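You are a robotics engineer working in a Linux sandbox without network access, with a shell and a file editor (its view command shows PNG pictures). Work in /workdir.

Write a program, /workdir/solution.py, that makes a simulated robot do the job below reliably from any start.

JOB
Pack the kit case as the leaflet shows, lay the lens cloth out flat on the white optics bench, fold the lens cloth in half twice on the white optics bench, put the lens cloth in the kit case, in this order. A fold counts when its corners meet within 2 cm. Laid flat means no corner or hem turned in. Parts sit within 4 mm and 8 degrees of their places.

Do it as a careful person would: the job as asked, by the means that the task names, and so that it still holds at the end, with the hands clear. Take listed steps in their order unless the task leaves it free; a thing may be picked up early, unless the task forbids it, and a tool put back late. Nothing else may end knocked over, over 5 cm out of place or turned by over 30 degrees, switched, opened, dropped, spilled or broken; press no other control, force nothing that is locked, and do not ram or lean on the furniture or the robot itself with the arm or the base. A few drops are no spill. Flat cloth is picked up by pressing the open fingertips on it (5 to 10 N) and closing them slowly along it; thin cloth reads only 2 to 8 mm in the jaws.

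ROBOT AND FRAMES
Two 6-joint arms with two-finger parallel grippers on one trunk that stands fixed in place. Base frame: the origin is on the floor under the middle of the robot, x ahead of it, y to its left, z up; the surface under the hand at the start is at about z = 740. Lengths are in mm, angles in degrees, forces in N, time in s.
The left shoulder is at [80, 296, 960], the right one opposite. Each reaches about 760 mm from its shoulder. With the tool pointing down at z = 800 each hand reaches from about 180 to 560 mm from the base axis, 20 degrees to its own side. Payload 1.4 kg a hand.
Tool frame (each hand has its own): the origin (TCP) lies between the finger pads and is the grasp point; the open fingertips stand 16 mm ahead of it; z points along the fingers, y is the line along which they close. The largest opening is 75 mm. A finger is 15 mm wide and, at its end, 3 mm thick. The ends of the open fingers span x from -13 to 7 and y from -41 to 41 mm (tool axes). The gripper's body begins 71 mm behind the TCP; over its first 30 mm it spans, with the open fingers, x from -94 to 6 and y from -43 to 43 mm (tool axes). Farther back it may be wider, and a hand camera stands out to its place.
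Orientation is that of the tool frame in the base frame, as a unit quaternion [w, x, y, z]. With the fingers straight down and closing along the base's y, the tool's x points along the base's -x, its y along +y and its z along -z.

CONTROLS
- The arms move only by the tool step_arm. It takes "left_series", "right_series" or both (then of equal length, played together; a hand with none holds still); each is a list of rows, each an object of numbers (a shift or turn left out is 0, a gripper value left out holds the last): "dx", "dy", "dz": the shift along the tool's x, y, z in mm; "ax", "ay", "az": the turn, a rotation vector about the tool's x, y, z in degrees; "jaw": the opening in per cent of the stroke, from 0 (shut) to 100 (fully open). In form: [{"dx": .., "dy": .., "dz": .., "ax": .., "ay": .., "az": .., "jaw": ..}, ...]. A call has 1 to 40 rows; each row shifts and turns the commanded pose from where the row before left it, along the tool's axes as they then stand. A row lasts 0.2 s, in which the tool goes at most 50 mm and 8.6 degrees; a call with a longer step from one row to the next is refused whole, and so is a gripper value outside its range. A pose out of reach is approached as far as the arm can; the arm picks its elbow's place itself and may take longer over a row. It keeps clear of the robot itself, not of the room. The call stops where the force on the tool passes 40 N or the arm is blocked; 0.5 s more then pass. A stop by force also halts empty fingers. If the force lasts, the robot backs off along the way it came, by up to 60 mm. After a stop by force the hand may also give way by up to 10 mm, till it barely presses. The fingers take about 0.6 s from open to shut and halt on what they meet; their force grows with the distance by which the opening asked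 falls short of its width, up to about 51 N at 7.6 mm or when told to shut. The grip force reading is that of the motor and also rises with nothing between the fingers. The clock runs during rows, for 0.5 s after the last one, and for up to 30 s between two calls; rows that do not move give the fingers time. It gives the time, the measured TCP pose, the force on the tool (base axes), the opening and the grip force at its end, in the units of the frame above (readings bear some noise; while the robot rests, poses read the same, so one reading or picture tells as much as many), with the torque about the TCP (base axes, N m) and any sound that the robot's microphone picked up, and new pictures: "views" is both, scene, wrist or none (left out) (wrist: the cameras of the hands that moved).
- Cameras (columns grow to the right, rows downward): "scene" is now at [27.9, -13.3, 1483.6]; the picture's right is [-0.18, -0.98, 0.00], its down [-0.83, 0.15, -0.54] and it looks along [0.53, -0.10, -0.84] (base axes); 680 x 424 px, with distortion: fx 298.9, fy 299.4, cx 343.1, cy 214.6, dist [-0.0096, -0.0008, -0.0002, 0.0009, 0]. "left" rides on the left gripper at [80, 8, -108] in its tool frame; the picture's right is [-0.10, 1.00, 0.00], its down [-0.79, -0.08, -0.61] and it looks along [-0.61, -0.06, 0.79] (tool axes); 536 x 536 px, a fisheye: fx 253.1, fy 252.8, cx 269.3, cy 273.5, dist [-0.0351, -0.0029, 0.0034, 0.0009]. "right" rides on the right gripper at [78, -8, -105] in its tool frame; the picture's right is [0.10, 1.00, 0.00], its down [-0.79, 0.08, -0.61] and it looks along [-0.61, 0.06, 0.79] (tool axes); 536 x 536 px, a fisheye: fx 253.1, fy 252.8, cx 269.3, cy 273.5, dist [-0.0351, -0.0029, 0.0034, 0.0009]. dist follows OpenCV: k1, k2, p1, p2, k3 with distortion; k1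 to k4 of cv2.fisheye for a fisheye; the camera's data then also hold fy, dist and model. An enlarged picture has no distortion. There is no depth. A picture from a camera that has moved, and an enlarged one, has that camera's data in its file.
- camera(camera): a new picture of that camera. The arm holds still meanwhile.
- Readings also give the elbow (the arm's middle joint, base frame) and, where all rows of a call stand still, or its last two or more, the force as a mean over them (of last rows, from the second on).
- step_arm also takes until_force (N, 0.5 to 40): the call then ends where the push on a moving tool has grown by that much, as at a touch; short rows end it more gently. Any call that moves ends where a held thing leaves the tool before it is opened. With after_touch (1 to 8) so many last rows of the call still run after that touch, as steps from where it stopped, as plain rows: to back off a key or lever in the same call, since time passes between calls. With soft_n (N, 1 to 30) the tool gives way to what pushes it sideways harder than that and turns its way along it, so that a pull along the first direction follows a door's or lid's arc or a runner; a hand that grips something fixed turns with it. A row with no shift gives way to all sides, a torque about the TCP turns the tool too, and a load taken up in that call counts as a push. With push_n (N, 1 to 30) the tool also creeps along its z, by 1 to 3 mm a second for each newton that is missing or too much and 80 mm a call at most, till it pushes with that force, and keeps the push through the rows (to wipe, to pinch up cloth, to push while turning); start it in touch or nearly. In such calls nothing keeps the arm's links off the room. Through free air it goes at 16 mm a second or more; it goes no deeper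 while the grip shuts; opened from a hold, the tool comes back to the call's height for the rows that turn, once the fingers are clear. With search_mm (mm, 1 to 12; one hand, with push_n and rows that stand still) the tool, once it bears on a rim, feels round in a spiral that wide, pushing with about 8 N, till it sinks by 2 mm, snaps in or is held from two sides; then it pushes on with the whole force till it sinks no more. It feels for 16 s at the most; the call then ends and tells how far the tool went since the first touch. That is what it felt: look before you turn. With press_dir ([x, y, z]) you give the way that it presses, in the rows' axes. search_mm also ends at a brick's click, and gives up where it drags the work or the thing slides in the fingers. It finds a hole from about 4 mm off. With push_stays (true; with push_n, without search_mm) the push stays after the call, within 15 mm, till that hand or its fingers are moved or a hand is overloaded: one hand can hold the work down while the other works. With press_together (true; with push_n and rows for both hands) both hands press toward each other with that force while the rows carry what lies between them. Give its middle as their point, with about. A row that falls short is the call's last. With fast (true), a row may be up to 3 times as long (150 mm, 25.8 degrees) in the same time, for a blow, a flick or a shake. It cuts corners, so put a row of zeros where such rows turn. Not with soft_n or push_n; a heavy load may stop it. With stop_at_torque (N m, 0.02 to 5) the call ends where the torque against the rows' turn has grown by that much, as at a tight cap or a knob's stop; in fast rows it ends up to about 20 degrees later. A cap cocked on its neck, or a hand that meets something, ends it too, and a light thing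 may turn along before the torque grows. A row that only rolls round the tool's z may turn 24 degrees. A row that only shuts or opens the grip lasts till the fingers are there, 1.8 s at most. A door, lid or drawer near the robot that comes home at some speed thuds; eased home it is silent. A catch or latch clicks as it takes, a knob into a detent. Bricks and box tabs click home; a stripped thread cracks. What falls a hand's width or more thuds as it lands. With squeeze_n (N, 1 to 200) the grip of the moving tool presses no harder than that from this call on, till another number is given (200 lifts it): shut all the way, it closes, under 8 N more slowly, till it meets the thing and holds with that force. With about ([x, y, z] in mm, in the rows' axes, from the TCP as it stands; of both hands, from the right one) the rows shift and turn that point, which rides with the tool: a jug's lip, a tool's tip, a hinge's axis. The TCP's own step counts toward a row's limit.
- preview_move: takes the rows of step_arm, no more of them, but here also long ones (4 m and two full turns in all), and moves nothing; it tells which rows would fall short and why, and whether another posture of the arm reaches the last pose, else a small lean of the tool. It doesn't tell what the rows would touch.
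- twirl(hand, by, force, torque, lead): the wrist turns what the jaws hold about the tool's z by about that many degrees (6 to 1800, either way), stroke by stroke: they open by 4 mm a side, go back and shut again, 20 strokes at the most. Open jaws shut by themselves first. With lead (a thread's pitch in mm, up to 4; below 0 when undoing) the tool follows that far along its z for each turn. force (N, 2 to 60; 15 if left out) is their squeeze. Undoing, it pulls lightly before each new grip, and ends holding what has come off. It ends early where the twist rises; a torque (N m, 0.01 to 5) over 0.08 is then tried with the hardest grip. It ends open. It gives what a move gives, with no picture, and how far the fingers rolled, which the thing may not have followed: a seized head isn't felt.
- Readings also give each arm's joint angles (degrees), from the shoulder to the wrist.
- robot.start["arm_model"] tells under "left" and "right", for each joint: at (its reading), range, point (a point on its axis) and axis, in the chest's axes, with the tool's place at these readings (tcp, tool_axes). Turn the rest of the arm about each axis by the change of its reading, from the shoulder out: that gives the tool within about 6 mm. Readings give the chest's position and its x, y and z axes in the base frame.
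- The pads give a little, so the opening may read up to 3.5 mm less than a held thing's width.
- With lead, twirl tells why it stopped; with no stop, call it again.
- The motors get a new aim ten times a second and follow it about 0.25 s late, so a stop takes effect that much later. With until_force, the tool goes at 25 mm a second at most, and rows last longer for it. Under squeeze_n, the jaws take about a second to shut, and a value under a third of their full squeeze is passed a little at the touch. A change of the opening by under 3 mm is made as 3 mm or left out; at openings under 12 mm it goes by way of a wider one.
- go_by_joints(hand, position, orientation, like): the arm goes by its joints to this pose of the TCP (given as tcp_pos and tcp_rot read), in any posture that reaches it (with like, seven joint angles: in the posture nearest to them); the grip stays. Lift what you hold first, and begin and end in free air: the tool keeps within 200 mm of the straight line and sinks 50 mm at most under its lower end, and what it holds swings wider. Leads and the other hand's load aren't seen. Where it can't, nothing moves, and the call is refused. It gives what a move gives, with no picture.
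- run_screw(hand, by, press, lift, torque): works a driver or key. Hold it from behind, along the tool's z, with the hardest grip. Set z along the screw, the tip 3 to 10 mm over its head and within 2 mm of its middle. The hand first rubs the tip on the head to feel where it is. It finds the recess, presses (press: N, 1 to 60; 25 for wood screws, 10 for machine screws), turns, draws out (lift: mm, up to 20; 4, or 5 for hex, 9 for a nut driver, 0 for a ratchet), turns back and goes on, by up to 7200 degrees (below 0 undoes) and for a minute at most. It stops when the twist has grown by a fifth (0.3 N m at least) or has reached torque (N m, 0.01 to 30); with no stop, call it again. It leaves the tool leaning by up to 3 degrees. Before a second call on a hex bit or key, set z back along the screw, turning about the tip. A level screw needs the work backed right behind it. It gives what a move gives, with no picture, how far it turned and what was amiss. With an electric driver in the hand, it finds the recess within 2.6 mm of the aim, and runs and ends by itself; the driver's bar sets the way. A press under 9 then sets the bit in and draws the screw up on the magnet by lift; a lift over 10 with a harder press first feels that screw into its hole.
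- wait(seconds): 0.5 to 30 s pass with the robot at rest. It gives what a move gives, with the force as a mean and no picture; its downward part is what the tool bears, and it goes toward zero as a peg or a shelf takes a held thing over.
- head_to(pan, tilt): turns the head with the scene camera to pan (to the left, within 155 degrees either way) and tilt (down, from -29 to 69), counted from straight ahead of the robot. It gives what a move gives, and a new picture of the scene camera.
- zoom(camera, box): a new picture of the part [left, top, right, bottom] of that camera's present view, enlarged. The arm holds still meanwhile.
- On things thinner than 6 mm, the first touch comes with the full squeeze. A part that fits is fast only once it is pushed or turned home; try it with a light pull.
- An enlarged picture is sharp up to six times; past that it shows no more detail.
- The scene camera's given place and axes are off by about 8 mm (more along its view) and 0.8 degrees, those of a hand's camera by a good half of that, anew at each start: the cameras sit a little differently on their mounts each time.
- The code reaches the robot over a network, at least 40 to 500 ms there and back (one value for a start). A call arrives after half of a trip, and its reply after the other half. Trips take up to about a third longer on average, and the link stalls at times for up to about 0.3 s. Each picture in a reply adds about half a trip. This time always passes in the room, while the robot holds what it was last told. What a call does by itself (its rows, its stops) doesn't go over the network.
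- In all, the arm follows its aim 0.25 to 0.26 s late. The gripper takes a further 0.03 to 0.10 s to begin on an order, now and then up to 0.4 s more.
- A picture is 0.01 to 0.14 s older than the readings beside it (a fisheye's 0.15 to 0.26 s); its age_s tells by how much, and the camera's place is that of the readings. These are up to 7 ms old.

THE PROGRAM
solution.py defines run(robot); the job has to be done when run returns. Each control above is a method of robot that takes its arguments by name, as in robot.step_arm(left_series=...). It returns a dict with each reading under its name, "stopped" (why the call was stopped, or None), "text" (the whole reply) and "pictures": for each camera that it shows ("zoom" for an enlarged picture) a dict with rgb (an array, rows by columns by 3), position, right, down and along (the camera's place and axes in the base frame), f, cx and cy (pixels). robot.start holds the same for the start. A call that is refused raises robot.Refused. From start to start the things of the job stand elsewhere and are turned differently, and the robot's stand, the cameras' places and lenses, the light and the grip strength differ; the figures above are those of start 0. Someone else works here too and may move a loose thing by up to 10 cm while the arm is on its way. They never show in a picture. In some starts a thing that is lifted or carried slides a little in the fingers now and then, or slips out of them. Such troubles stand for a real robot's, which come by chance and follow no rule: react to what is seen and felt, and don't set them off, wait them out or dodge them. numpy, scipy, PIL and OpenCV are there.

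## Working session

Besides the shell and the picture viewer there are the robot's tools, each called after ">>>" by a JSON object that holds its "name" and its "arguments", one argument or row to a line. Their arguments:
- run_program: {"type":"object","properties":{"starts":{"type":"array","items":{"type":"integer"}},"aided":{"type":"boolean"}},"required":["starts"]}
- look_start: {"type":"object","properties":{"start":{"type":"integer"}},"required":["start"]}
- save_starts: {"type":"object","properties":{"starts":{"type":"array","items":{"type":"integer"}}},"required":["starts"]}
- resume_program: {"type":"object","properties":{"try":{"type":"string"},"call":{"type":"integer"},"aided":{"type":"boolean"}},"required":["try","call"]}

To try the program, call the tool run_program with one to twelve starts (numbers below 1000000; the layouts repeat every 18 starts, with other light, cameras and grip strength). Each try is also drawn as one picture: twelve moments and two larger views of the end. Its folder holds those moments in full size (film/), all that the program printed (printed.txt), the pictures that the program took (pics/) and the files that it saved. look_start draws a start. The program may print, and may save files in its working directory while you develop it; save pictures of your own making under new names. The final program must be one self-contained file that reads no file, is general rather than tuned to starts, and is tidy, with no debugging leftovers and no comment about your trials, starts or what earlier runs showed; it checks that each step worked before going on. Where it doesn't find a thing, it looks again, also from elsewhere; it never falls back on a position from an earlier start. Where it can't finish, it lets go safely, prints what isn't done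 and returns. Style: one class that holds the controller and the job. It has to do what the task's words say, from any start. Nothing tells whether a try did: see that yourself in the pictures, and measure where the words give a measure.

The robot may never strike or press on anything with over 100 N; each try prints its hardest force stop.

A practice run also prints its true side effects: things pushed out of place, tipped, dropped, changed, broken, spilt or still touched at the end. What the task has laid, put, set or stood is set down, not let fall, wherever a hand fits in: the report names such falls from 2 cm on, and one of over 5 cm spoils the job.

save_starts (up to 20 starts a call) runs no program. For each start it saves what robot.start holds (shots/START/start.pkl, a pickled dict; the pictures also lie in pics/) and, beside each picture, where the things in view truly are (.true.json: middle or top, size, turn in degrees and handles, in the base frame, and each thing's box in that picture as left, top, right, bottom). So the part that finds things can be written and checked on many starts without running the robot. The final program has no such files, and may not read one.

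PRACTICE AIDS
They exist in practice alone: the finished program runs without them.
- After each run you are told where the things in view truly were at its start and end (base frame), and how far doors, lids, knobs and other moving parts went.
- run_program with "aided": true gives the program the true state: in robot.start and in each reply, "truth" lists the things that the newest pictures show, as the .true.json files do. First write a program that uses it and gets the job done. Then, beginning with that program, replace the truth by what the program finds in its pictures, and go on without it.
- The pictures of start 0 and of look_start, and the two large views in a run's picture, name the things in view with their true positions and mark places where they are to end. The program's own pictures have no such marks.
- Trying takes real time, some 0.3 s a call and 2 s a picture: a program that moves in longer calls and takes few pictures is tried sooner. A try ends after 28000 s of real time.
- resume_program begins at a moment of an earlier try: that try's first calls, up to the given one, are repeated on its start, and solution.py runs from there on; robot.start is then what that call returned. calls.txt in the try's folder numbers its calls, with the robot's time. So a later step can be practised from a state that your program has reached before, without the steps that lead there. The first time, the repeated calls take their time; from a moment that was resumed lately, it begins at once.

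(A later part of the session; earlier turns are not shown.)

```bash
cd /workdir; cat src/50_see_cloth.py src/60_cloth.py src/70_spread.py
```

```text
    # ------------------------------------------------------------------ seeing the cloth

    def hem(self, view):
        """The cloth's outline as points 2 mm apart, anticlockwise, and which of them border on something bright."""
        mask = cv2.morphologyEx(coloured(view, "cloth").astype(np.uint8), cv2.MORPH_CLOSE, disc(2))
        rims = [rim[:, 0] for rim in cv2.findContours(mask, cv2.RETR_EXTERNAL, cv2.CHAIN_APPROX_NONE)[0]]
        rims = [rim for rim in rims if len(rim) > 60 and length(self.on_level(view, rim.mean(0)) - [450, 0, BENCH]) < 750]
        if not rims:
            raise Setback("the cloth is not in sight")
        pixels = ndimage.gaussian_filter1d(max(rims, key=cv2.contourArea).astype(float), 0.8, 0, mode="wrap")
        points = self.on_level(view, pixels, BENCH + 2)
        run = np.cumsum(length(points - np.roll(points, 1, 0)))
        points = np.transpose([np.interp(np.arange(0, run[-1], 2.0), run, axis, period=run[-1]) for axis in points.T])
        outward = np.cross(unit(np.roll(points, -2, 0) - np.roll(points, 2, 0)), UP)
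        beside = self.project(view, points + 4 * outward)
        return points, in_picture(view, beside) & ~sample(coloured(view, "lens"), beside, 0)

    def corners(self, view):
        """The pointed places of the cloth's outline: tip, heading outward, and how unlike a true corner each is."""
        points, free = self.hem(view)
        ahead, behind = ([np.roll(points, side * step, 0) for step in (3, 8, 13, 30)] for side in (-1, 1))
        first, second = unit(ahead[2] - ahead[0]), unit(behind[2] - behind[0])
        angle = np.degrees(np.arctan2(np.cross(first, second)[:, 2], (first * second).sum(1))) % 360
        jut = np.cross(points - behind[0], unit(ahead[0] - behind[0]))[:, 2]
        jut += np.cross(points - behind[1], unit(ahead[1] - behind[1]))[:, 2]
        found = []
        for i in np.flatnonzero((jut == ndimage.maximum_filter1d(jut, 11, mode="wrap")) & (jut > 7) & free):
            bent = sum(abs(np.cross(way[i], spot[i] - side[0][i])[2])
                       for way, side in ((first, ahead), (second, behind)) for spot in (points, side[1]))
            apex = crossing(ahead[2][i], ahead[3][i] - ahead[2][i], behind[2][i], behind[3][i] - behind[2][i])
            tip, reach = (apex, 3) if length(apex - points[i]) < 12 else (points[i], 2)
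            out = heading(unit(tip - ahead[reach][i]) + unit(tip - behind[reach][i]))
            found.append(Corner(tip, out, abs(angle[i] - 88) / 15 + bent / 3))
        return found

    def sight(self, view, corners, radius):
        """These corners as a new picture shows them; those that it does not show stay as they are."""
        seen = self.corners(view)
        def mismatch(old, new):
            return length(new.tip - old.tip) / radius + abs(wrap(new.out - old.out)) / 45 + new.flaw / 6
        return [min(seen + [old], key=lambda new: 1.7 if new is old else mismatch(old, new)) for old in corners]

    def look_at_cloth(self, hands=tuple(SIDE)):
        """An enlarged picture of the whole cloth, taken with these hands out of the way."""
        self.park(hands)
        for aside in (80, 400, -300):
            self.face([450, aside, BENCH])
            try:
                points = self.hem(self.scene)[0]
            except Setback:
                continue
            return self.close_up((points[:, None] + box((-30, 30), (-30, 30), (0,))).reshape(-1, 3))
        raise Setback("the cloth is not in sight")

    def sheet(self, view):
        """The four outermost corners of the cloth's outline, or None if it has not so many."""
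        corners = self.corners(view)
        if len(corners) < 4:
            return None
        angle = wrap(cv2.minAreaRect(self.hem(view)[0][:, :2].astype(np.float32))[2], 90)
        picks = [np.argmax([corner.tip @ toward(angle + out) for corner in corners]) for out in (45, 135, -135, -45)]
        return Sheet(*(corners[i] for i in picks)) if len(set(picks)) == 4 else None

    def measure(self, view, sheet):
        """The lengths of a sheet's left, near, right and far side, how far the hem strays from them, and from each tip."""
        points = self.hem(view)[0]
        tips = np.array([corner.tip for corner in sheet])
        sides = np.roll(tips, -1, 0) - tips
        inside = np.cross(unit(sides), points[:, None] - tips)[..., 2].min(1)
        return length(sides), np.abs(inside).max(), length(points[:, None] - tips).min(0)

    def count_folds(self, view, sheet):
        """How often the cloth is neatly folded, to judge by its outline: 0 if it lies flat, None if it is in disorder."""
        if sheet is None:
            return None
        sides, stray, blunt = self.measure(view, sheet)
        whole, half = np.abs(sides - CLOTH - 3) < 11, np.abs(sides - CLOTH / 2 - 4) < 16
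        if whole.all() and stray < 8 and blunt.max() < 12:
            return 0
        if half[::2].all() and whole[1::2].all() and stray < 12:
            return 1
        return 2 if half.all() and stray < 15 else None

    # ------------------------------------------------------------------ handling cloth

    def tip(self, hand):
        return apply(self.pose(hand), TIP)

    def yaw(self, hand):
        return wrap(heading(self.pose(hand)[:3, 1]) - 90)

    def holds_cloth(self, hand):
        return 0.9 < self.opening(hand) < 15 and self.reply[hand + "_grip_force"] > 2

    def upright(self, hand, point, yaw, roll=0, span=48):
        """A pose with the fingertips side by side at a point, tilted no more than is needed, or None."""
        body, other = self.hand_points(hand, span), OTHER[hand]
        neighbour = apply(self.pose(other), np.r_[self.hand_points(other, 0)[::5], [-WRIST_TO_TCP]])
        for tilt in range(0, 43, 3):
            axes = tool_axes(yaw, tilt, roll)
            pose = frame(point - axes @ TIP + 6 * abs(axes[2, 0]) * UP, axes)
            if self.first_in_reach(hand, [pose], 5) is not None:
                points = apply(pose, body)
                wrists = length(apply(pose, -WRIST_TO_TCP) - neighbour[-1])
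                if self.clearance(points) > 4 and wrists > 175 and length(points[::5, None] - neighbour).min() > 45:
                    return pose
        return None

    def pinch_pose(self, hand, grasp):
        """The pose in which a hand begins to shut: the inner finger rests on the cloth, the outer on the bench."""
        spot, out, yaw, span = grasp
        middle = self.ground(spot) + UP + span / 2 * toward(out)
        return self.upright(hand, middle, yaw, 3.5 * np.sign(wrap(yaw - out)), span)

    def choose_pinch(self, hand, spot, out, swings, yaws=(90, -90), span=48):
        """The most upright pinch at a spot, turned by one of the swings from the heading out, or None."""
        options = []
        for swing, yaw in itertools.product(swings, yaws):
            room = (spot[0] - self.front_edge - 6) / max(-toward(out + swing)[0], 0.01)
            grasp = Pinch(spot, out + swing, out + swing + yaw, np.clip(room, 28, span))
            pose = self.pinch_pose(hand, grasp)
            if pose is not None:
                twist = abs(np.degrees(joints(hand, pose)[5]))
                options.append((max(np.degrees(np.arccos(-pose[2, 2])), 12) + 0.3 * abs(swing) + 0.03 * twist, grasp))
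        return min(options, key=lambda option: option[0])[1] if options else None

    def hover(self, grasps, **options):
        """Brings open hands over the places of their pinches, and gives the poses in which these begin."""
        poses = {hand: grasp and self.pinch_pose(hand, grasp) for hand, grasp in grasps.items()}
        if any(pose is None for pose in poses.values()):
            raise Setback("a hand cannot get at the cloth")
        far = max(length((pose[:3, 3] - self.place(hand))[:2]) for hand, pose in poses.items()) > 40
        ways = {hand: [shifted(pose, lift * UP) for lift in (100, 55)[not far:]] for hand, pose in poses.items()}
        self.travel(ways, jaw=min(grasp.span for grasp in grasps.values()), **options)
        return poses

    def pinch(self, grasps, force=7.5):
        """Presses the open fingertips on the cloth and closes them slowly; a hand that got nothing reaches farther in."""
        for _ in range(3):
            span = min(grasp.span if grasp else 0 for grasp in grasps.values())
            poses = self.hover({hand: grasp and grasp._replace(span=span) for hand, grasp in grasps.items()})
            self.travel({hand: [shifted(pose, 24 * UP)] for hand, pose in poses.items()})
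            self.move({hand: [pose] for hand, pose in poses.items()}, pace=10, relative=True)
            self.press(poses, TIP, [force])
            steps = {hand: [] for hand in poses}
            shares = np.r_[np.linspace(1, 0, int(span / 3.9) + 1), np.zeros(5)]
            for hand, (row, share) in itertools.product(poses, enumerate(shares)):
                pose = shifted(poses[hand], -0.4 * span * (1 - share) * toward(grasps[hand].out))
                load = -force * UP * min((len(shares) - 1 - row) / 3, 1)
                steps[hand].append(self.loaded(hand, self.command_for(hand, pose), TIP, load))
            self.play(steps, span * shares, squeeze_n=200)
            grasps = {hand: grasp._replace(spot=grasp.spot - 5 * toward(grasp.out))
                      for hand, grasp in grasps.items() if not self.holds_cloth(hand)}
            if not grasps:
                return
            self.rise(grasps, BENCH + 50, pace=8, jaw=20)
        raise Setback("the fingers did not get hold of the cloth")

    def pinch_by_sight(self, corners, plan):
        """Each hand looks at its corners from close by; plan(hand, corners) gives the pinch."""
        self.hover({hand: plan(hand, own) for hand, own in corners.items()}, rest=1, views="wrist")
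        seen = {hand: self.sight(self.view(self.reply, hand), own, 14) for hand, own in corners.items()}
        if all(new is old for hand in corners for new, old in zip(seen[hand], corners[hand])):
            raise Setback("the cloth is not where it was")
        self.pinch({hand: plan(hand, own) for hand, own in seen.items()})

    def lead(self, ways, pace=30, **options):
        """Leads fingertips that hold cloth through lists of (point, yaw, roll), tilted or leant as the reach needs."""
        paths = {hand: [] for hand in ways}
        for hand, way in ways.items():
            for point, yaw, *roll in way:
                bearing = heading(point - SHOULDER * [1, SIDE[hand], 1])
                yaw = bearing + np.clip(yaw - bearing, -102, 102)
                poses = [frame(point, tool_axes(yaw, tilt, *roll)) @ frame(-TIP) for tilt in range(6, 37, 5)]
                tilted = self.first_in_reach(hand, poses, 5)
                far = length(point - SHOULDER * [1, SIDE[hand], 1]) > 450
                paths[hand].append(self.leaning(hand, poses[-1 if far else 0], 5) if tilted is None else tilted)
        reply = self.travel(paths, pace=pace, **options)
        if not all(map(self.holds_cloth, ways)):
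            raise Setback("the cloth slipped out of the fingers")
        return reply

    def let_go(self, outs, reach=1.0):
        """Opens the fingers so that only the outer one moves, and brushes the edge outward with the inner one."""
        steps = {}
        for hand, out in outs.items():
            lag = self.aim[hand][:3, 3] - self.read_pose(hand)[:3, 3]
            poses = [shifted(self.pose(hand), lag + reach * shift * toward(out) + lift * UP)
                     for shift, lift in ((2, 0), (8, 0), (14, 0), (20, 0), (27, 0), (34, 2), (38, 12), (38, 28), (34, 45))]
            steps[hand] = [self.command_for(hand, self.leaning(hand, pose)) for pose in poses]
        self.play(steps, reach * np.array([0, 12, 24, 36]))

    def open_and_rise(self, hands):
        self.grip(hands, 15, 30)
        self.rise(hands, max(self.place(hand)[2] for hand in hands) + 70, pace=18)

    # ------------------------------------------------------------------ spreading the cloth

    def case_side(self):
        return apply(self.pose("case"), SHAPES["case"][0])[:, 1].max()

    def work_place(self):
        """Where the middle of the spread cloth has room between the bench's edge, the leaflet and the case."""
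        y = np.clip(self.case_side() + CLOTH / 2 + 50, 0, 140)
        foot = apply(self.leaflet, grid([0], np.arange(-210, 211, 10), 0)[0])
        back = foot[np.abs(foot[:, 1] - y) < CLOTH / 2 + 30, 0].min(initial=800)
        near = max(min(self.front_edge + 40, (self.front_edge + back - CLOTH) / 2), min(280, back - CLOTH - 5))
        return np.array([near + CLOTH / 2, y, BENCH])

    def corner_pinch(self, hand, corner):
        return self.choose_pinch(hand, corner.tip - 30 * toward(corner.out), corner.out, (0, 25, -25, 50, -50, 80, -80))

    def take_any(self, hands, corners):
        """One of these hands pinches the first of these corners that it can get at. Gives that hand, or None."""
        for corner in corners:
            for hand in sorted(hands, key=lambda hand: -SIDE[hand] * corner.tip[1]):
                grasp = self.corner_pinch(hand, corner)
                if grasp:
                    self.pinch({hand: grasp})
                    return hand
        return None

    def trail(self, hand, yaw):
        """Lets the cloth hang from a hand, then draws it out on the bench toward that hand's side."""
        side, x = SIDE[hand], max(self.front_edge + 135, 390)
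        start = max(self.case_side() + 80, -200) if hand == "left" else 240
        def at(run, z):
            return np.array([x, start + side * run, BENCH + z])
        self.lead({hand: [(self.tip(hand) + 60 * UP, self.yaw(hand)), (at_height((self.tip(hand) + at(60, 0)) / 2, BENCH + 300), yaw),
                          (at(70, 425), yaw), (at(0, 415), yaw)]}, pace=36, rest=2)
        self.lead({hand: [(at(120, 295), yaw), (at(290, 125), yaw), (at(430, 60), yaw)]})

    def take_two_corners(self, view):
        """Passes the cloth from hand to hand till both hold neighbouring corners.

        Whatever is held, the cloth trails with a corner last. Trailed by a corner, it lies like a kite
        whose side tips are the neighbours of that corner.
        """
        points = self.hem(view)[0]
        middle = points.mean(0)
        ends = sorted(self.corners(view), key=lambda corner: 12 * corner.flaw - length(corner.tip - middle))
        holder = self.take_any(SIDE, ends + [Corner(point, heading(point - middle), 0) for point in points[::20]])
        if holder is None:
            raise Setback("no hand can get at the cloth")
        yaws = []
        for _ in range(7):
            free = OTHER[holder]
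            yaws = yaws or [0, -60 * SIDE[holder]]
            self.trail(holder, yaws.pop(0))
            view, held = self.look_at_cloth([free]), self.tip(holder)
            points = self.hem(view)[0]
            tail = points[np.argmax(length(points - held))]
            if length(tail - held) > 1.2 * CLOTH:
                sides = [corner for corner in self.corners(view) if 130 < length(corner.tip - held) < CLOTH - 5]
                if self.take_any([free], sorted(sides, key=lambda corner: corner.flaw + length(corner.tip - held) / 30)):
                    return
                if yaws:
                    continue
            out = heading(tail - points[length(points - tail) < 40].mean(0))
            if not self.take_any([free], [Corner(tail, out, 0)]):
                break
            self.lead({holder: [(held - 60 * unit(held - tail) - 25 * UP, self.yaw(holder))]})
            self.open_and_rise([holder])
            self.park([holder])
            holder, yaws = free, []
        raise Setback("no two neighbouring corners were found")

    def lay(self, rough):
        """Lifts the cloth by the two corners that the hands hold and lays it out, away from the robot.

        The lower hem must meet the bench at a shallow angle; after rough grasps its height is not well known.
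        """
        place = self.work_place()
        far, tips = place[0] + CLOTH / 2, {hand: self.tip(hand) for hand in SIDE}
        inward = {hand: toward(self.yaw(hand)) @ (tips[OTHER[hand]] - tips[hand]) > 0 for hand in SIDE}
        def both(*way):
            return {hand: [(np.array([x, place[1] + side * width / 2, BENCH + z]), -side * yaw * inward[hand])
                           for x, z, width, yaw in way] for hand, side in SIDE.items()}
        width, start = np.clip(length(tips["left"] - tips["right"]), 235, CLOTH), max(far - 345, 245)
        self.lead({hand: [(tips[hand] + 50 * UP, self.yaw(hand))] for hand in SIDE})
        self.lead(both((far - 200, 170, width, 70), (far - 220, 330, width, 80), (start + 30, 320, CLOTH, 90)))
        width = length(self.tip("left") - self.tip("right"))
        self.lead(both((start, 292, width + 18, 90)), pace=15, rest=3)
        landed = (start + 140, 218) if rough else (start + 100, 255)
        self.lead(both((*landed, width + 18, 90), (far - 50, 40, width + 18, 70)), pace=22)
        self.lead(both((far - 18 - 20 * rough, 8, width + 6, 60)), pace=12)
        room = self.clearance(np.array([self.tip(hand) for hand in SIDE]))
        self.let_go({hand: 35 * side for hand, side in SIDE.items()}, np.clip((room - 6) / 50, 0.45, 1))

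    def smooth(self, corner):
        """Unrolls a curled corner with shut fingertips and presses it down."""
        for hand in sorted(SIDE, key=lambda hand: -SIDE[hand] * corner.tip[1]):
            for yaw in corner.out + np.array([90, -90, 0, 180]):
                way = [self.upright(hand, at_height(corner.tip - back * toward(corner.out), BENCH + z), yaw, 0, 0)
                       for back, z in ((50, 100), (50, 25), (46, 5), (24, 5), (16, 10), (8, 9), (6, 1))]
                if all(pose is not None for pose in way):
                    self.travel({hand: way[:2]}, jaw=0)
                    self.go(hand, *way[2:], pace=5, relative=True)
                    self.press({hand: way[-1]}, TIP, [5, 5, 0])
                    self.rise([hand], BENCH + 70, pace=15)
                    return self.park([hand])

    def take_near_corners(self, sheet):
        """Both hands pinch the near hem, just inside of its corners."""
        across = heading(sheet.near_left.tip - sheet.near_right.tip)
        def plan(hand, corners):
            side = SIDE[hand]
            spot = corners[0].tip - 13 * side * toward(across) + 23 * toward(across - 90)
            return self.choose_pinch(hand, spot, across + 90, (0, 12, -12, 24, -24, 36, -36), (90 * side,))
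        self.pinch_by_sight({"left": [sheet.near_left], "right": [sheet.near_right]}, plan)

    def spread(self, view, sheet):
        """Lays the cloth out anew, by its near corners if these lie free."""
        rough = True
        if sheet:
            left, near, right, _ = self.measure(view, sheet)[0]
            skew = heading(sheet.near_left.tip - sheet.near_right.tip) - 90
            rough = abs(near - CLOTH + 12) > 25 or abs(skew) > 30 or left + right < 1.3 * CLOTH
        if rough:
            self.take_two_corners(view)
        else:
            self.take_near_corners(sheet)
        self.lay(rough)
```

```bash
cd /workdir; cat src/80_fold.py src/90_run.py exp/dev.py exp/full.py exp/e33.py; cat dev/mk.sh dev/vv.sh
```

```text
    # ------------------------------------------------------------------ folding and stowing the cloth

    def fold_once(self, view, sheet):
        """Both hands bring the near hem, held taut, over onto the far one."""
        self.take_near_corners(sheet)
        y, back = self.work_place()[1], max(265, self.front_edge - 25)
        half = length(self.tip("left") - self.tip("right")) / 2 + 13
        self.lead({hand: [(np.array([x, y + side * half, BENCH + z]), -90 * side) for x, z in ((back + 15, 25), (back, 110))]
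                   for hand, side in SIDE.items()}, pace=15, rest=1, views="wrist")
        far = {hand: Corner(np.array([back + 220, y + side * half, BENCH]), 45 * side, 0) for hand, side in SIDE.items()}
        for radius, pace, way in ((80, 20, ((160, 135), (100, 105))), (40, 12, ((60, 55), (32, 20), (17, 9)))):
            far = {hand: self.sight(self.view(self.reply, hand), [far[hand]], radius)[0] for hand in SIDE}
            middle, ahead = (far["left"].tip + far["right"].tip) / 2, heading(far["left"].tip - far["right"].tip) - 90
            self.lead({hand: [(at_height(middle - short * toward(ahead) + side * half * toward(ahead + 90), BENCH + z),
                               ahead - 90 * side) for short, z in way] for hand, side in SIDE.items()},
                      pace=pace, rest=1, views="wrist")
        self.let_go({hand: ahead for hand in SIDE})

    def take_right_side(self, hand, sheet, depth):
        """Pinches the middle of a folded cloth's right side."""
        def plan(hand, corners):
            near, far = (corner.tip for corner in corners)
            out = heading(far - near) - 90
            return self.choose_pinch(hand, (near + far) / 2 - depth * toward(out), out, (0, 12, -12), (90,), depth + 20)
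        self.pinch_by_sight({hand: [sheet.near_right, sheet.far_right]}, plan)

    def fold_again(self, view, sheet):
        """One hand brings the right side over onto the left one."""
        hand = "left" if sheet.near_left.tip[1] + sheet.near_right.tip[1] > 110 else "right"
        self.take_right_side(hand, sheet, 35)
        start, right = self.tip(hand), unit(sheet.near_right.tip - sheet.near_left.tip)
        self.lead({hand: [(start + shift, heading(right) + 90) for shift in (10 * UP, 25 * right + 110 * UP)]}, pace=15)
        ends = [corner._replace(tip=corner.tip + 72 * right) for corner in (sheet.far_left, sheet.near_left)]
        for way in (((160, 125), (110, 100)), ((72, 58),), ((44, 26), (23, 13))):
            middle, ahead = (ends[0].tip + ends[1].tip) / 2, heading(ends[0].tip - ends[1].tip)
            self.lead({hand: [(at_height(middle + short * toward(ahead - 90) + 2 * toward(ahead), BENCH + z), ahead)
                              for short, z in way]}, pace=16, rest=1, views="wrist")
            ends = self.sight(self.view(self.reply, hand), ends, 40)
        self.let_go({hand: ahead + 90})

    def stow(self, view, sheet):
        """Draws the folded cloth by its spine over the tray's wall; if it hung free, its inner half would fall out."""
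        self.look_for()
        self.take_right_side("right", sheet, 25)
        tray = self.pose("case") @ frame(TRAY)
        ahead, start = heading(tray[:3, 0]), apply(inverse(tray), self.tip("right"))
        way = [start + 12 * UP] + [(0, y, z) for y, z in ((240, 22), (165, 32), (130, 58), (80, 58), (40, 51), (-10, 41), (-55, 18))
                                   if y < start[1] - 10]
        self.lead({"right": [(apply(tray, point), ahead) for point in way]}, pace=18)
        self.open_and_rise(["right"])

    def put_cloth_away(self):
        """Looks at the cloth after every step, and takes the step that its state calls for."""
        smoothed = False
        for _ in range(16):
            view = self.look_at_cloth()
            sheet = self.sheet(view)
            folds = self.count_folds(view, sheet)
            self.folds = -1 if folds is None or folds > self.folds + 1 else folds
            if self.folds == 2 and self.over_tray(self.hem(view)[0], 8):
                return
            curled = np.flatnonzero(self.measure(view, sheet)[2] > 5) if self.folds == 0 and not smoothed else []
            smoothed = len(curled) > 0
            for index in curled:
                self.smooth(sheet[index])
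            if not smoothed:
                (self.spread, self.fold_once, self.fold_again, self.stow)[self.folds + 1](view, sheet)
        raise Setback("the cloth does not stay in shape")

    def drop_off(self, hands):
        """Sets cloth that these hands hold down on the bench."""
        tips = {hand: self.tip(hand) for hand in hands}
        middle = np.mean(list(tips.values()), 0)
        way = [at_height(middle, BENCH + 25)] if self.clearance(middle[None] - 25 * UP) > 15 else [middle]
        if middle[2] > BENCH + 150:
            place = self.work_place()
            way = [at_height(place, BENCH + z) for z in (330, 420, 25)]
        self.lead({hand: [(tips[hand] - middle + point, self.yaw(hand)) for point in way] for hand in hands})
        self.open_and_rise(hands)

    # ------------------------------------------------------------------ the job

    def free_hands(self):
        """Sets down what the hands hold and lifts them clear. The part at work has to be found anew."""
        name = self.at_work
        hand = self.things.get(name, [None])[0]
        if hand in SIDE and self.opening(hand) > WIDTH[name] - 9:
            self.rise([hand], BENCH + 100, pace=8)
            self.set_down(hand, name, frame(self.free_spot(name)))
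        self.things.pop(name, None)
        holders = [hand for hand in SIDE if name is None and self.holds_cloth(hand)]
        if holders:
            self.drop_off(holders)
        for hand in SIDE:
            if self.place(hand)[2] < BENCH + 120:
                self.grip([hand], 52, 52)
                self.rise([hand], BENCH + 130, pace=15)

    def succeeds(self, *steps):
        try:
            for step in steps:
                step()
        except (Setback, self.robot.Refused) as setback:
            print("Setback:", setback)
            return False
        return True

    def do_job(self):
        steps = [("finding the things", self.survey)]
        steps += [("packing the " + name, functools.partial(self.pack, name)) for name in PARTS]
        steps += [("spreading, folding and stowing the cloth", self.put_cloth_away)]
        while steps and any(self.succeeds(self.free_hands, steps[0][1]) for _ in range(8)):
            self.at_work = None
            print("Done:", steps.pop(0)[0])
        if steps:
            any(self.succeeds(self.free_hands, functools.partial(self.park, SIDE)) for _ in range(3))
            print("Not done:", "; ".join(title for title, _ in steps))


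def run(robot):
    KitPacker(robot).do_job()


import pickle, time, traceback
np.set_printoptions(precision=1, suppress=True, linewidth=200)
_LOG = open('out.txt', 'w')
def say(*a):
    _LOG.write(' '.join(('%.2f' % x if isinstance(x, float) else str(x)) for x in a) + '\n'); _LOG.flush()
TN = {'case': 'kit case', 'camera': 'vision camera', 'lens': 'camera lens', 'dust cap': 'dust cap', 'lens cap': 'lens cap'}
class Dev(KitPacker):
    def __init__(s, robot):
        s.log = []; s.T = {}; s.npic = 0; s.t0 = time.time()
        s.note('start', {}, robot.start)
        if 'scene' not in robot.start.get('pictures', {}): robot.start.setdefault('pictures', {})['scene'] = {}
        super().__init__(robot)
    def note(s, name, args, r):
        for t in r.get('truth') or []:
            if 'centre' in t or 'bench' in t['name']: s.T[t['name']] = t
        s.log.append(dict(name=name, args=args, r=r))
    def state(s): return pickle.dumps({k: v for k, v in s.__dict__.items() if k not in ('robot', 'log', 'reply', 'scene')} | {'scene': {k: v for k, v in s.scene.items() if k not in ('hsv', 'shades', 'rgb')}})
    def call(s, control, **a):
        s.log[-1]['state'] = s.state()
        r = super().call(control, **a); s.note(control, a, r)
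        n = len(s.log) - 1
        if control == 'step_arm':
            for h in SIDE:
                if h + '_series' in a:
                    p = s.pose(h); z = p[:3, 2]
                    say(n, 't%.0f/%.0f' % (r['t'], time.time() - s.t0), h[0], p[:3, 3], 'yaw %.0f tilt %.0f' % (heading(p[:3, 1]) - 90, np.degrees(np.arccos(-z[2]))), 'F', np.array(r[h + '_contact_force']).round().astype(int), 'op %.1f' % r[h + '_opening'],
                        ' '.join('%s=%s' % (k[:5], v) for k, v in a.items() if 'series' not in k and k not in ('press_dir', 'views')), 'REACH' * any('out of reach' in k for k in r), (r['stopped'] or '')[:60], r.get('heard', ''))
        else: say(n, control, a)
        return r
    def errors(s, names):
        return {n: (apply(s.pose(n), UP * HEIGHT[n] / 2) - s.T[TN[n]]['centre']).round(1).tolist() for n in names if n in s.things and TN[n] in s.T}
    def observe(s, view, names=None, starts=0):
        h = view['camera']; a = s.pose(h) if h in SIDE else None
        o = super().observe(view, names, starts)
        say('    obs', h[0], ' '.join('%s%d' % (k.replace('dust cap', 'Y').replace('lens cap', 'R')[:3], 100 * v) for k, v in o.items()), np.r_[gap(a, s.pose(h))] if h in SIDE else '')
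        return o
    def resume(s, run, n):
        L = pickle.load(open('/workdir/runs/%s/log.pkl' % run, 'rb')); st = pickle.loads(L[n]['state']); st.pop('t0'); st.pop('npic')
        s.log = [dict(name='pad', r={})] * n + s.log
        s.__dict__.update(st); s.scene['rgb'] = np.zeros((424, 680, 3), np.uint8)
    def save(s):
        s.log[-1]['state'] = s.state(); pickle.dump(s.log, open('log.pkl', 'wb'))
def run(robot):
    k = Dev(robot)
    try: main(k)
    except Exception: say(traceback.format_exc()); print('EXC')
    finally: k.save()
def _cl(s, tag='', at=None, half=230):
    at = np.array([420, 60, 740.]) if at is None else np.array(at, float)
    v = s.close_up(at + box((-half, half), (-half, half), (0,))); t = s.T['lens cloth']; s.npic += 1
    im = v['rgb'][..., ::-1].copy(); cv2.putText(im, '%d %s' % (len(s.log) - 1, tag), (5, 22), 0, .8, (255, 0, 0), 2); cv2.imwrite('c%02d.png' % s.npic, im)
    c = np.array(t['own_corners']) + (s.place('case') - s.T['kit case']['centre']) * [1, 1, 0]
    say('CLOTH', len(s.log) - 1, tag, c.round().astype(int).tolist(), t['lies_open'], t['top_z'], 'sides', length(c - np.roll(c, -1, 0)).round(), {k: v for k, v in t.items() if k not in ('name', 'centre', 'corners', 'top_z', 'own_corners', 'lies_open', 'box')} or '')
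    return c
Dev.cl = _cl
def _w(s, hand, tag='', half=65):
    c = s.project(s.view(s.robot.start, hand) if 0 else s.picture(hand), s.tip(hand)).astype(int).tolist() if 0 else [265 if hand == 'left' else 273, 265]
    v = s.view(s.call('zoom', camera=hand, box=[c[0] - half, c[1] - half, c[0] + half, c[1] + half]), hand, 'zoom'); s.npic += 1
    im = cv2.resize(v['rgb'][..., ::-1], (680, 680))[128:552].copy(); cv2.putText(im, '%d %s' % (len(s.log) - 1, tag), (5, 42), 0, 1.2, (255, 0, 0), 2); cv2.imwrite('c%02d.png' % s.npic, im)
Dev.w = _w
def _wf(s, v, tag=''):
    im = cv2.resize(v['rgb'][..., ::-1], (680, 680))[20:444].copy(); s.npic += 1; cv2.putText(im, '%d %s' % (len(s.log) - 1, tag), (5, 42), 0, 1.2, (255, 120, 0), 2); cv2.imwrite('c%02d.png' % s.npic, im)
Dev.wf = _wf
def _top(s, tag, at, half=170):
    c = s.cl(tag, at, half); v = s.view(s.log[-1]['r'], 'scene', 'zoom'); sc = 212 / half
    P = grid(at[0] - (np.arange(424) - 212) / sc, at[1] - (np.arange(680) - 340) / sc, 744); u = s.project(v, P).astype(np.float32)
    im = cv2.remap(v['rgb'][..., ::-1].copy(), u[..., 0], u[..., 1], cv2.INTER_CUBIC)
    for i, p in enumerate(c): cv2.circle(im, (int(340 - (p[1] - at[1]) * sc), int(212 - (p[0] - at[0]) * sc)), 3, [(255, 0, 0), (0, 255, 0), (255, 255, 0), (255, 0, 255)][i], -1)
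    cv2.putText(im, '%d %s' % (len(s.log) - 1, tag), (5, 22), 0, .8, (255, 0, 0), 2); cv2.imwrite('c%02d.png' % s.npic, im); return c
Dev.top = _top
def variant(*options):
    n = int(open('/tmp/variant').read()); open('/tmp/variant', 'w').write(str(n + 1)); say('NOTE variant', options[n]); return options[n]
def _look(s, hands=tuple(SIDE)):
    v = KitPacker.look_at_cloth(s, hands); t = s.T.get('lens cloth'); P = s.hem(v)[0]; s.npic += 1
    at = (P.min(0) + P.max(0)) / 2; sc = min(424 / (np.ptp(P[:, 0]) + 50), 680 / (np.ptp(P[:, 1]) + 50))
    u = s.project(v, grid(at[0] - (np.arange(424) - 212) / sc, at[1] - (np.arange(680) - 340) / sc, 742)).astype(np.float32)
    im = cv2.remap(v['rgb'][..., ::-1].copy(), u[..., 0], u[..., 1], cv2.INTER_CUBIC); px = lambda p: (int(340 - (p[1] - at[1]) * sc), int(212 - (p[0] - at[0]) * sc))
    for c in s.corners(v): cv2.line(im, px(c.tip + 4 * toward(c.out)), px(c.tip + 14 * toward(c.out)), (0, 0, 0), 2); cv2.putText(im, '%.0f' % c.flaw, px(c.tip + 18 * toward(c.out)), 0, .7, (0, 0, 0), 2)
    note = ''
    if t:
        c = np.array(t['own_corners']) + (s.place('case') - s.T['kit case']['centre']) * [1, 1, 0]
        for i, p in enumerate(c): cv2.circle(im, px(p), 5, [(255, 0, 0), (0, 255, 0), (255, 255, 0), (255, 0, 255)][i], -1)
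        note = 'open %.2f sides %s z %s' % (t['lies_open'], length(c - np.roll(c, -1, 0)).round().astype(int), (c[:, 2] - 740).astype(int))
    sh = s.sheet(v) if len(hands) == 2 else None
    if sh: m = s.measure(v, sh); note += ' seen %s %.1f %s' % (m[0].round().astype(int), m[1], m[2].round().astype(int))
    say('CLOTH', len(s.log) - 1, note, 'x %.0f..%.0f' % (P[:, 0].min(), P[:, 0].max()))
    cv2.putText(im, '%d' % (len(s.log) - 1), (50, 26), 0, 1, (255, 0, 0), 2); cv2.imwrite('c%02d.png' % s.npic, im); return v
Dev.look_at_cloth = _look
def _pinch(s, grasps, *a):
    KitPacker.pinch(s, grasps, *a)
    say('NOTE pinch', len(s.log) - 1, *['%s %s yaw %.0f tilt %.0f op %.1f' % (h[0], s.tip(h).round().astype(int), s.yaw(h), np.degrees(np.arccos(-s.pose(h)[2, 2])), s.opening(h)) for h in grasps])
Dev.pinch = _pinch
def _auto(s):
    """resume: finds the run and call by the robot's time and pose"""
    import glob, os
    r0 = s.robot.start
    for run in open('/tmp/resume_from').read().split():
        L = pickle.load(open('/workdir/runs/%s/log.pkl' % run, 'rb'))
        n = [i for i, e in enumerate(L) if 'state' in e and abs(e['r'].get('t', -9) - r0['t']) < 0.3 and e['r'].get('left_tcp_pos', r0['left_tcp_pos']) == r0['left_tcp_pos']]
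        if n: return s.resume(run, n[-1])
def _snap(s, tag=''):
    if s.scene['rgb'].max() == 0 or abs(heading(s.scene['along'])) > 20: s.face([450, 60, 740])
    v = s.view(s.call('zoom', camera='scene', box=[150, 60, 590, 334]), 'scene', 'zoom'); s.npic += 1; t = s.T['lens cloth']
    im = v['rgb'][..., ::-1].copy(); cv2.putText(im, '%d %s' % (len(s.log) - 1, tag), (50, 26), 0, 1, (255, 0, 0), 2); cv2.imwrite('c%02d.png' % s.npic, im)
    say('CLOTH', len(s.log) - 1, tag, (np.array(t['own_corners']) + (s.place('case') - s.T['kit case']['centre']) * [1, 1, 0]).round().astype(int).tolist())
Dev.snap = _snap
def film(*names):
    for name in names:
        def f(s, *a, _f=getattr(Dev, name), _n=name, **k):
            r = _f(s, *a, **k); keep = s.reply; s.snap(_n); s.reply = keep; return r
        setattr(Dev, name, f)
def print(*a): say('SETBACK' if a[0] == 'Setback:' else 'NOTE', *a)
_cf = Dev.count_folds
def _cf2(s, v, sh): r = _cf(s, v, sh); say('NOTE folds', r); return r
Dev.count_folds = _cf2
def limit(n):
    def call(s, control, _c=Dev.call, **a):
        if len(s.log) > n: raise SystemError('enough')
        return _c(s, control, **a)
    Dev.call = call
def stepwise(parts=(0,4,8,20)):
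    def play(s, steps, openings, _p=Dev.play, **o):
        if 'squeeze_n' not in o: return _p(s, steps, openings, **o)
        for a,b in zip(parts,parts[1:]):
            for h in steps: s.w(h,'row%d'%a,60)
            r=_p(s,{h:v[a:b] for h,v in steps.items()},openings[a:b],**o)
        for h in steps: s.w(h,'op%.1f'%r[h+'_opening'],60)
        return r
    Dev.play=play
limit(330)
def main(k): k.do_job()
def fold2(self,sheet,last):
    hand='left'
    self.take_right_side(hand, sheet, 35)
    start, right = self.tip(hand), unit(sheet.near_right.tip - sheet.near_left.tip)
    self.lead({hand: [(start + shift, heading(right) + 90) for shift in (10 * UP, 10 * right + 110 * UP)]}, pace=15)
    ends = [corner._replace(tip=corner.tip + 57 * right) for corner in (sheet.far_left, sheet.near_left)]
    for way in (((160, 125,-30), (110, 100,-65)), ((72, 62,-65),), last):
        middle, ahead = (ends[0].tip + ends[1].tip) / 2, heading(ends[0].tip - ends[1].tip)
        self.lead({hand: [(at_height(middle + short * toward(ahead - 90), BENCH + z), ahead, roll) for short, z, roll in way]}, pace=16, rest=1, views="wrist")
        v=self.view(self.reply, hand); new = self.sight(v, ends, 40); say('NOTE ends',*[(c.tip[:2],c is not o) for c,o in zip(new,ends)]); ends=new; self.wf(v)
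    self.cl('held',self.tip(hand)-[0,50,20],110)
    p=self.pose(hand); self.grip([hand],8,16)
    self.go(hand,shifted(p,45*toward(ahead+90)+12*UP),shifted(p,70*toward(ahead+90)+60*UP),pace=12,relative=True)
def main(k):
    k.resume('056_start10',197)
    last=variant(((48,30,-62),(32,15,-58)),((46,40,-65),))
    v=KitPacker.look_at_cloth(k); fold2(k,k.sheet(v),last)
    k.look_at_cloth()
#!/bin/bash
cd /workdir; echo 0 > /tmp/variant; if [ $# = 0 ]; then cat src/[0-9]*.py > solution.py; else cat src/[0-9]*.py exp/dev.py "$@" > solution.py; fi; python3 -m py_compile solution.py; python3 -m pyflakes solution.py 2>/dev/null | grep -v redefin | head
#!/bin/bash
# vv.sh N cols width: montage + notes of the newest N runs
cd /workdir; rm -f dev/m.png; fs=""; for d in $(ls -d runs/* | tail -$1); do echo $d; grep -E "${4:-CLOTH|Error|SETB|REACH|stopped|File|NOTE}" $d/out.txt | cut -c1-150; fs="$fs $(ls $d/c[0-9]*.png 2>/dev/null)"; done; python3 dev/mont.py ${2:-4} ${3:-400} $fs 2>/dev/null
```

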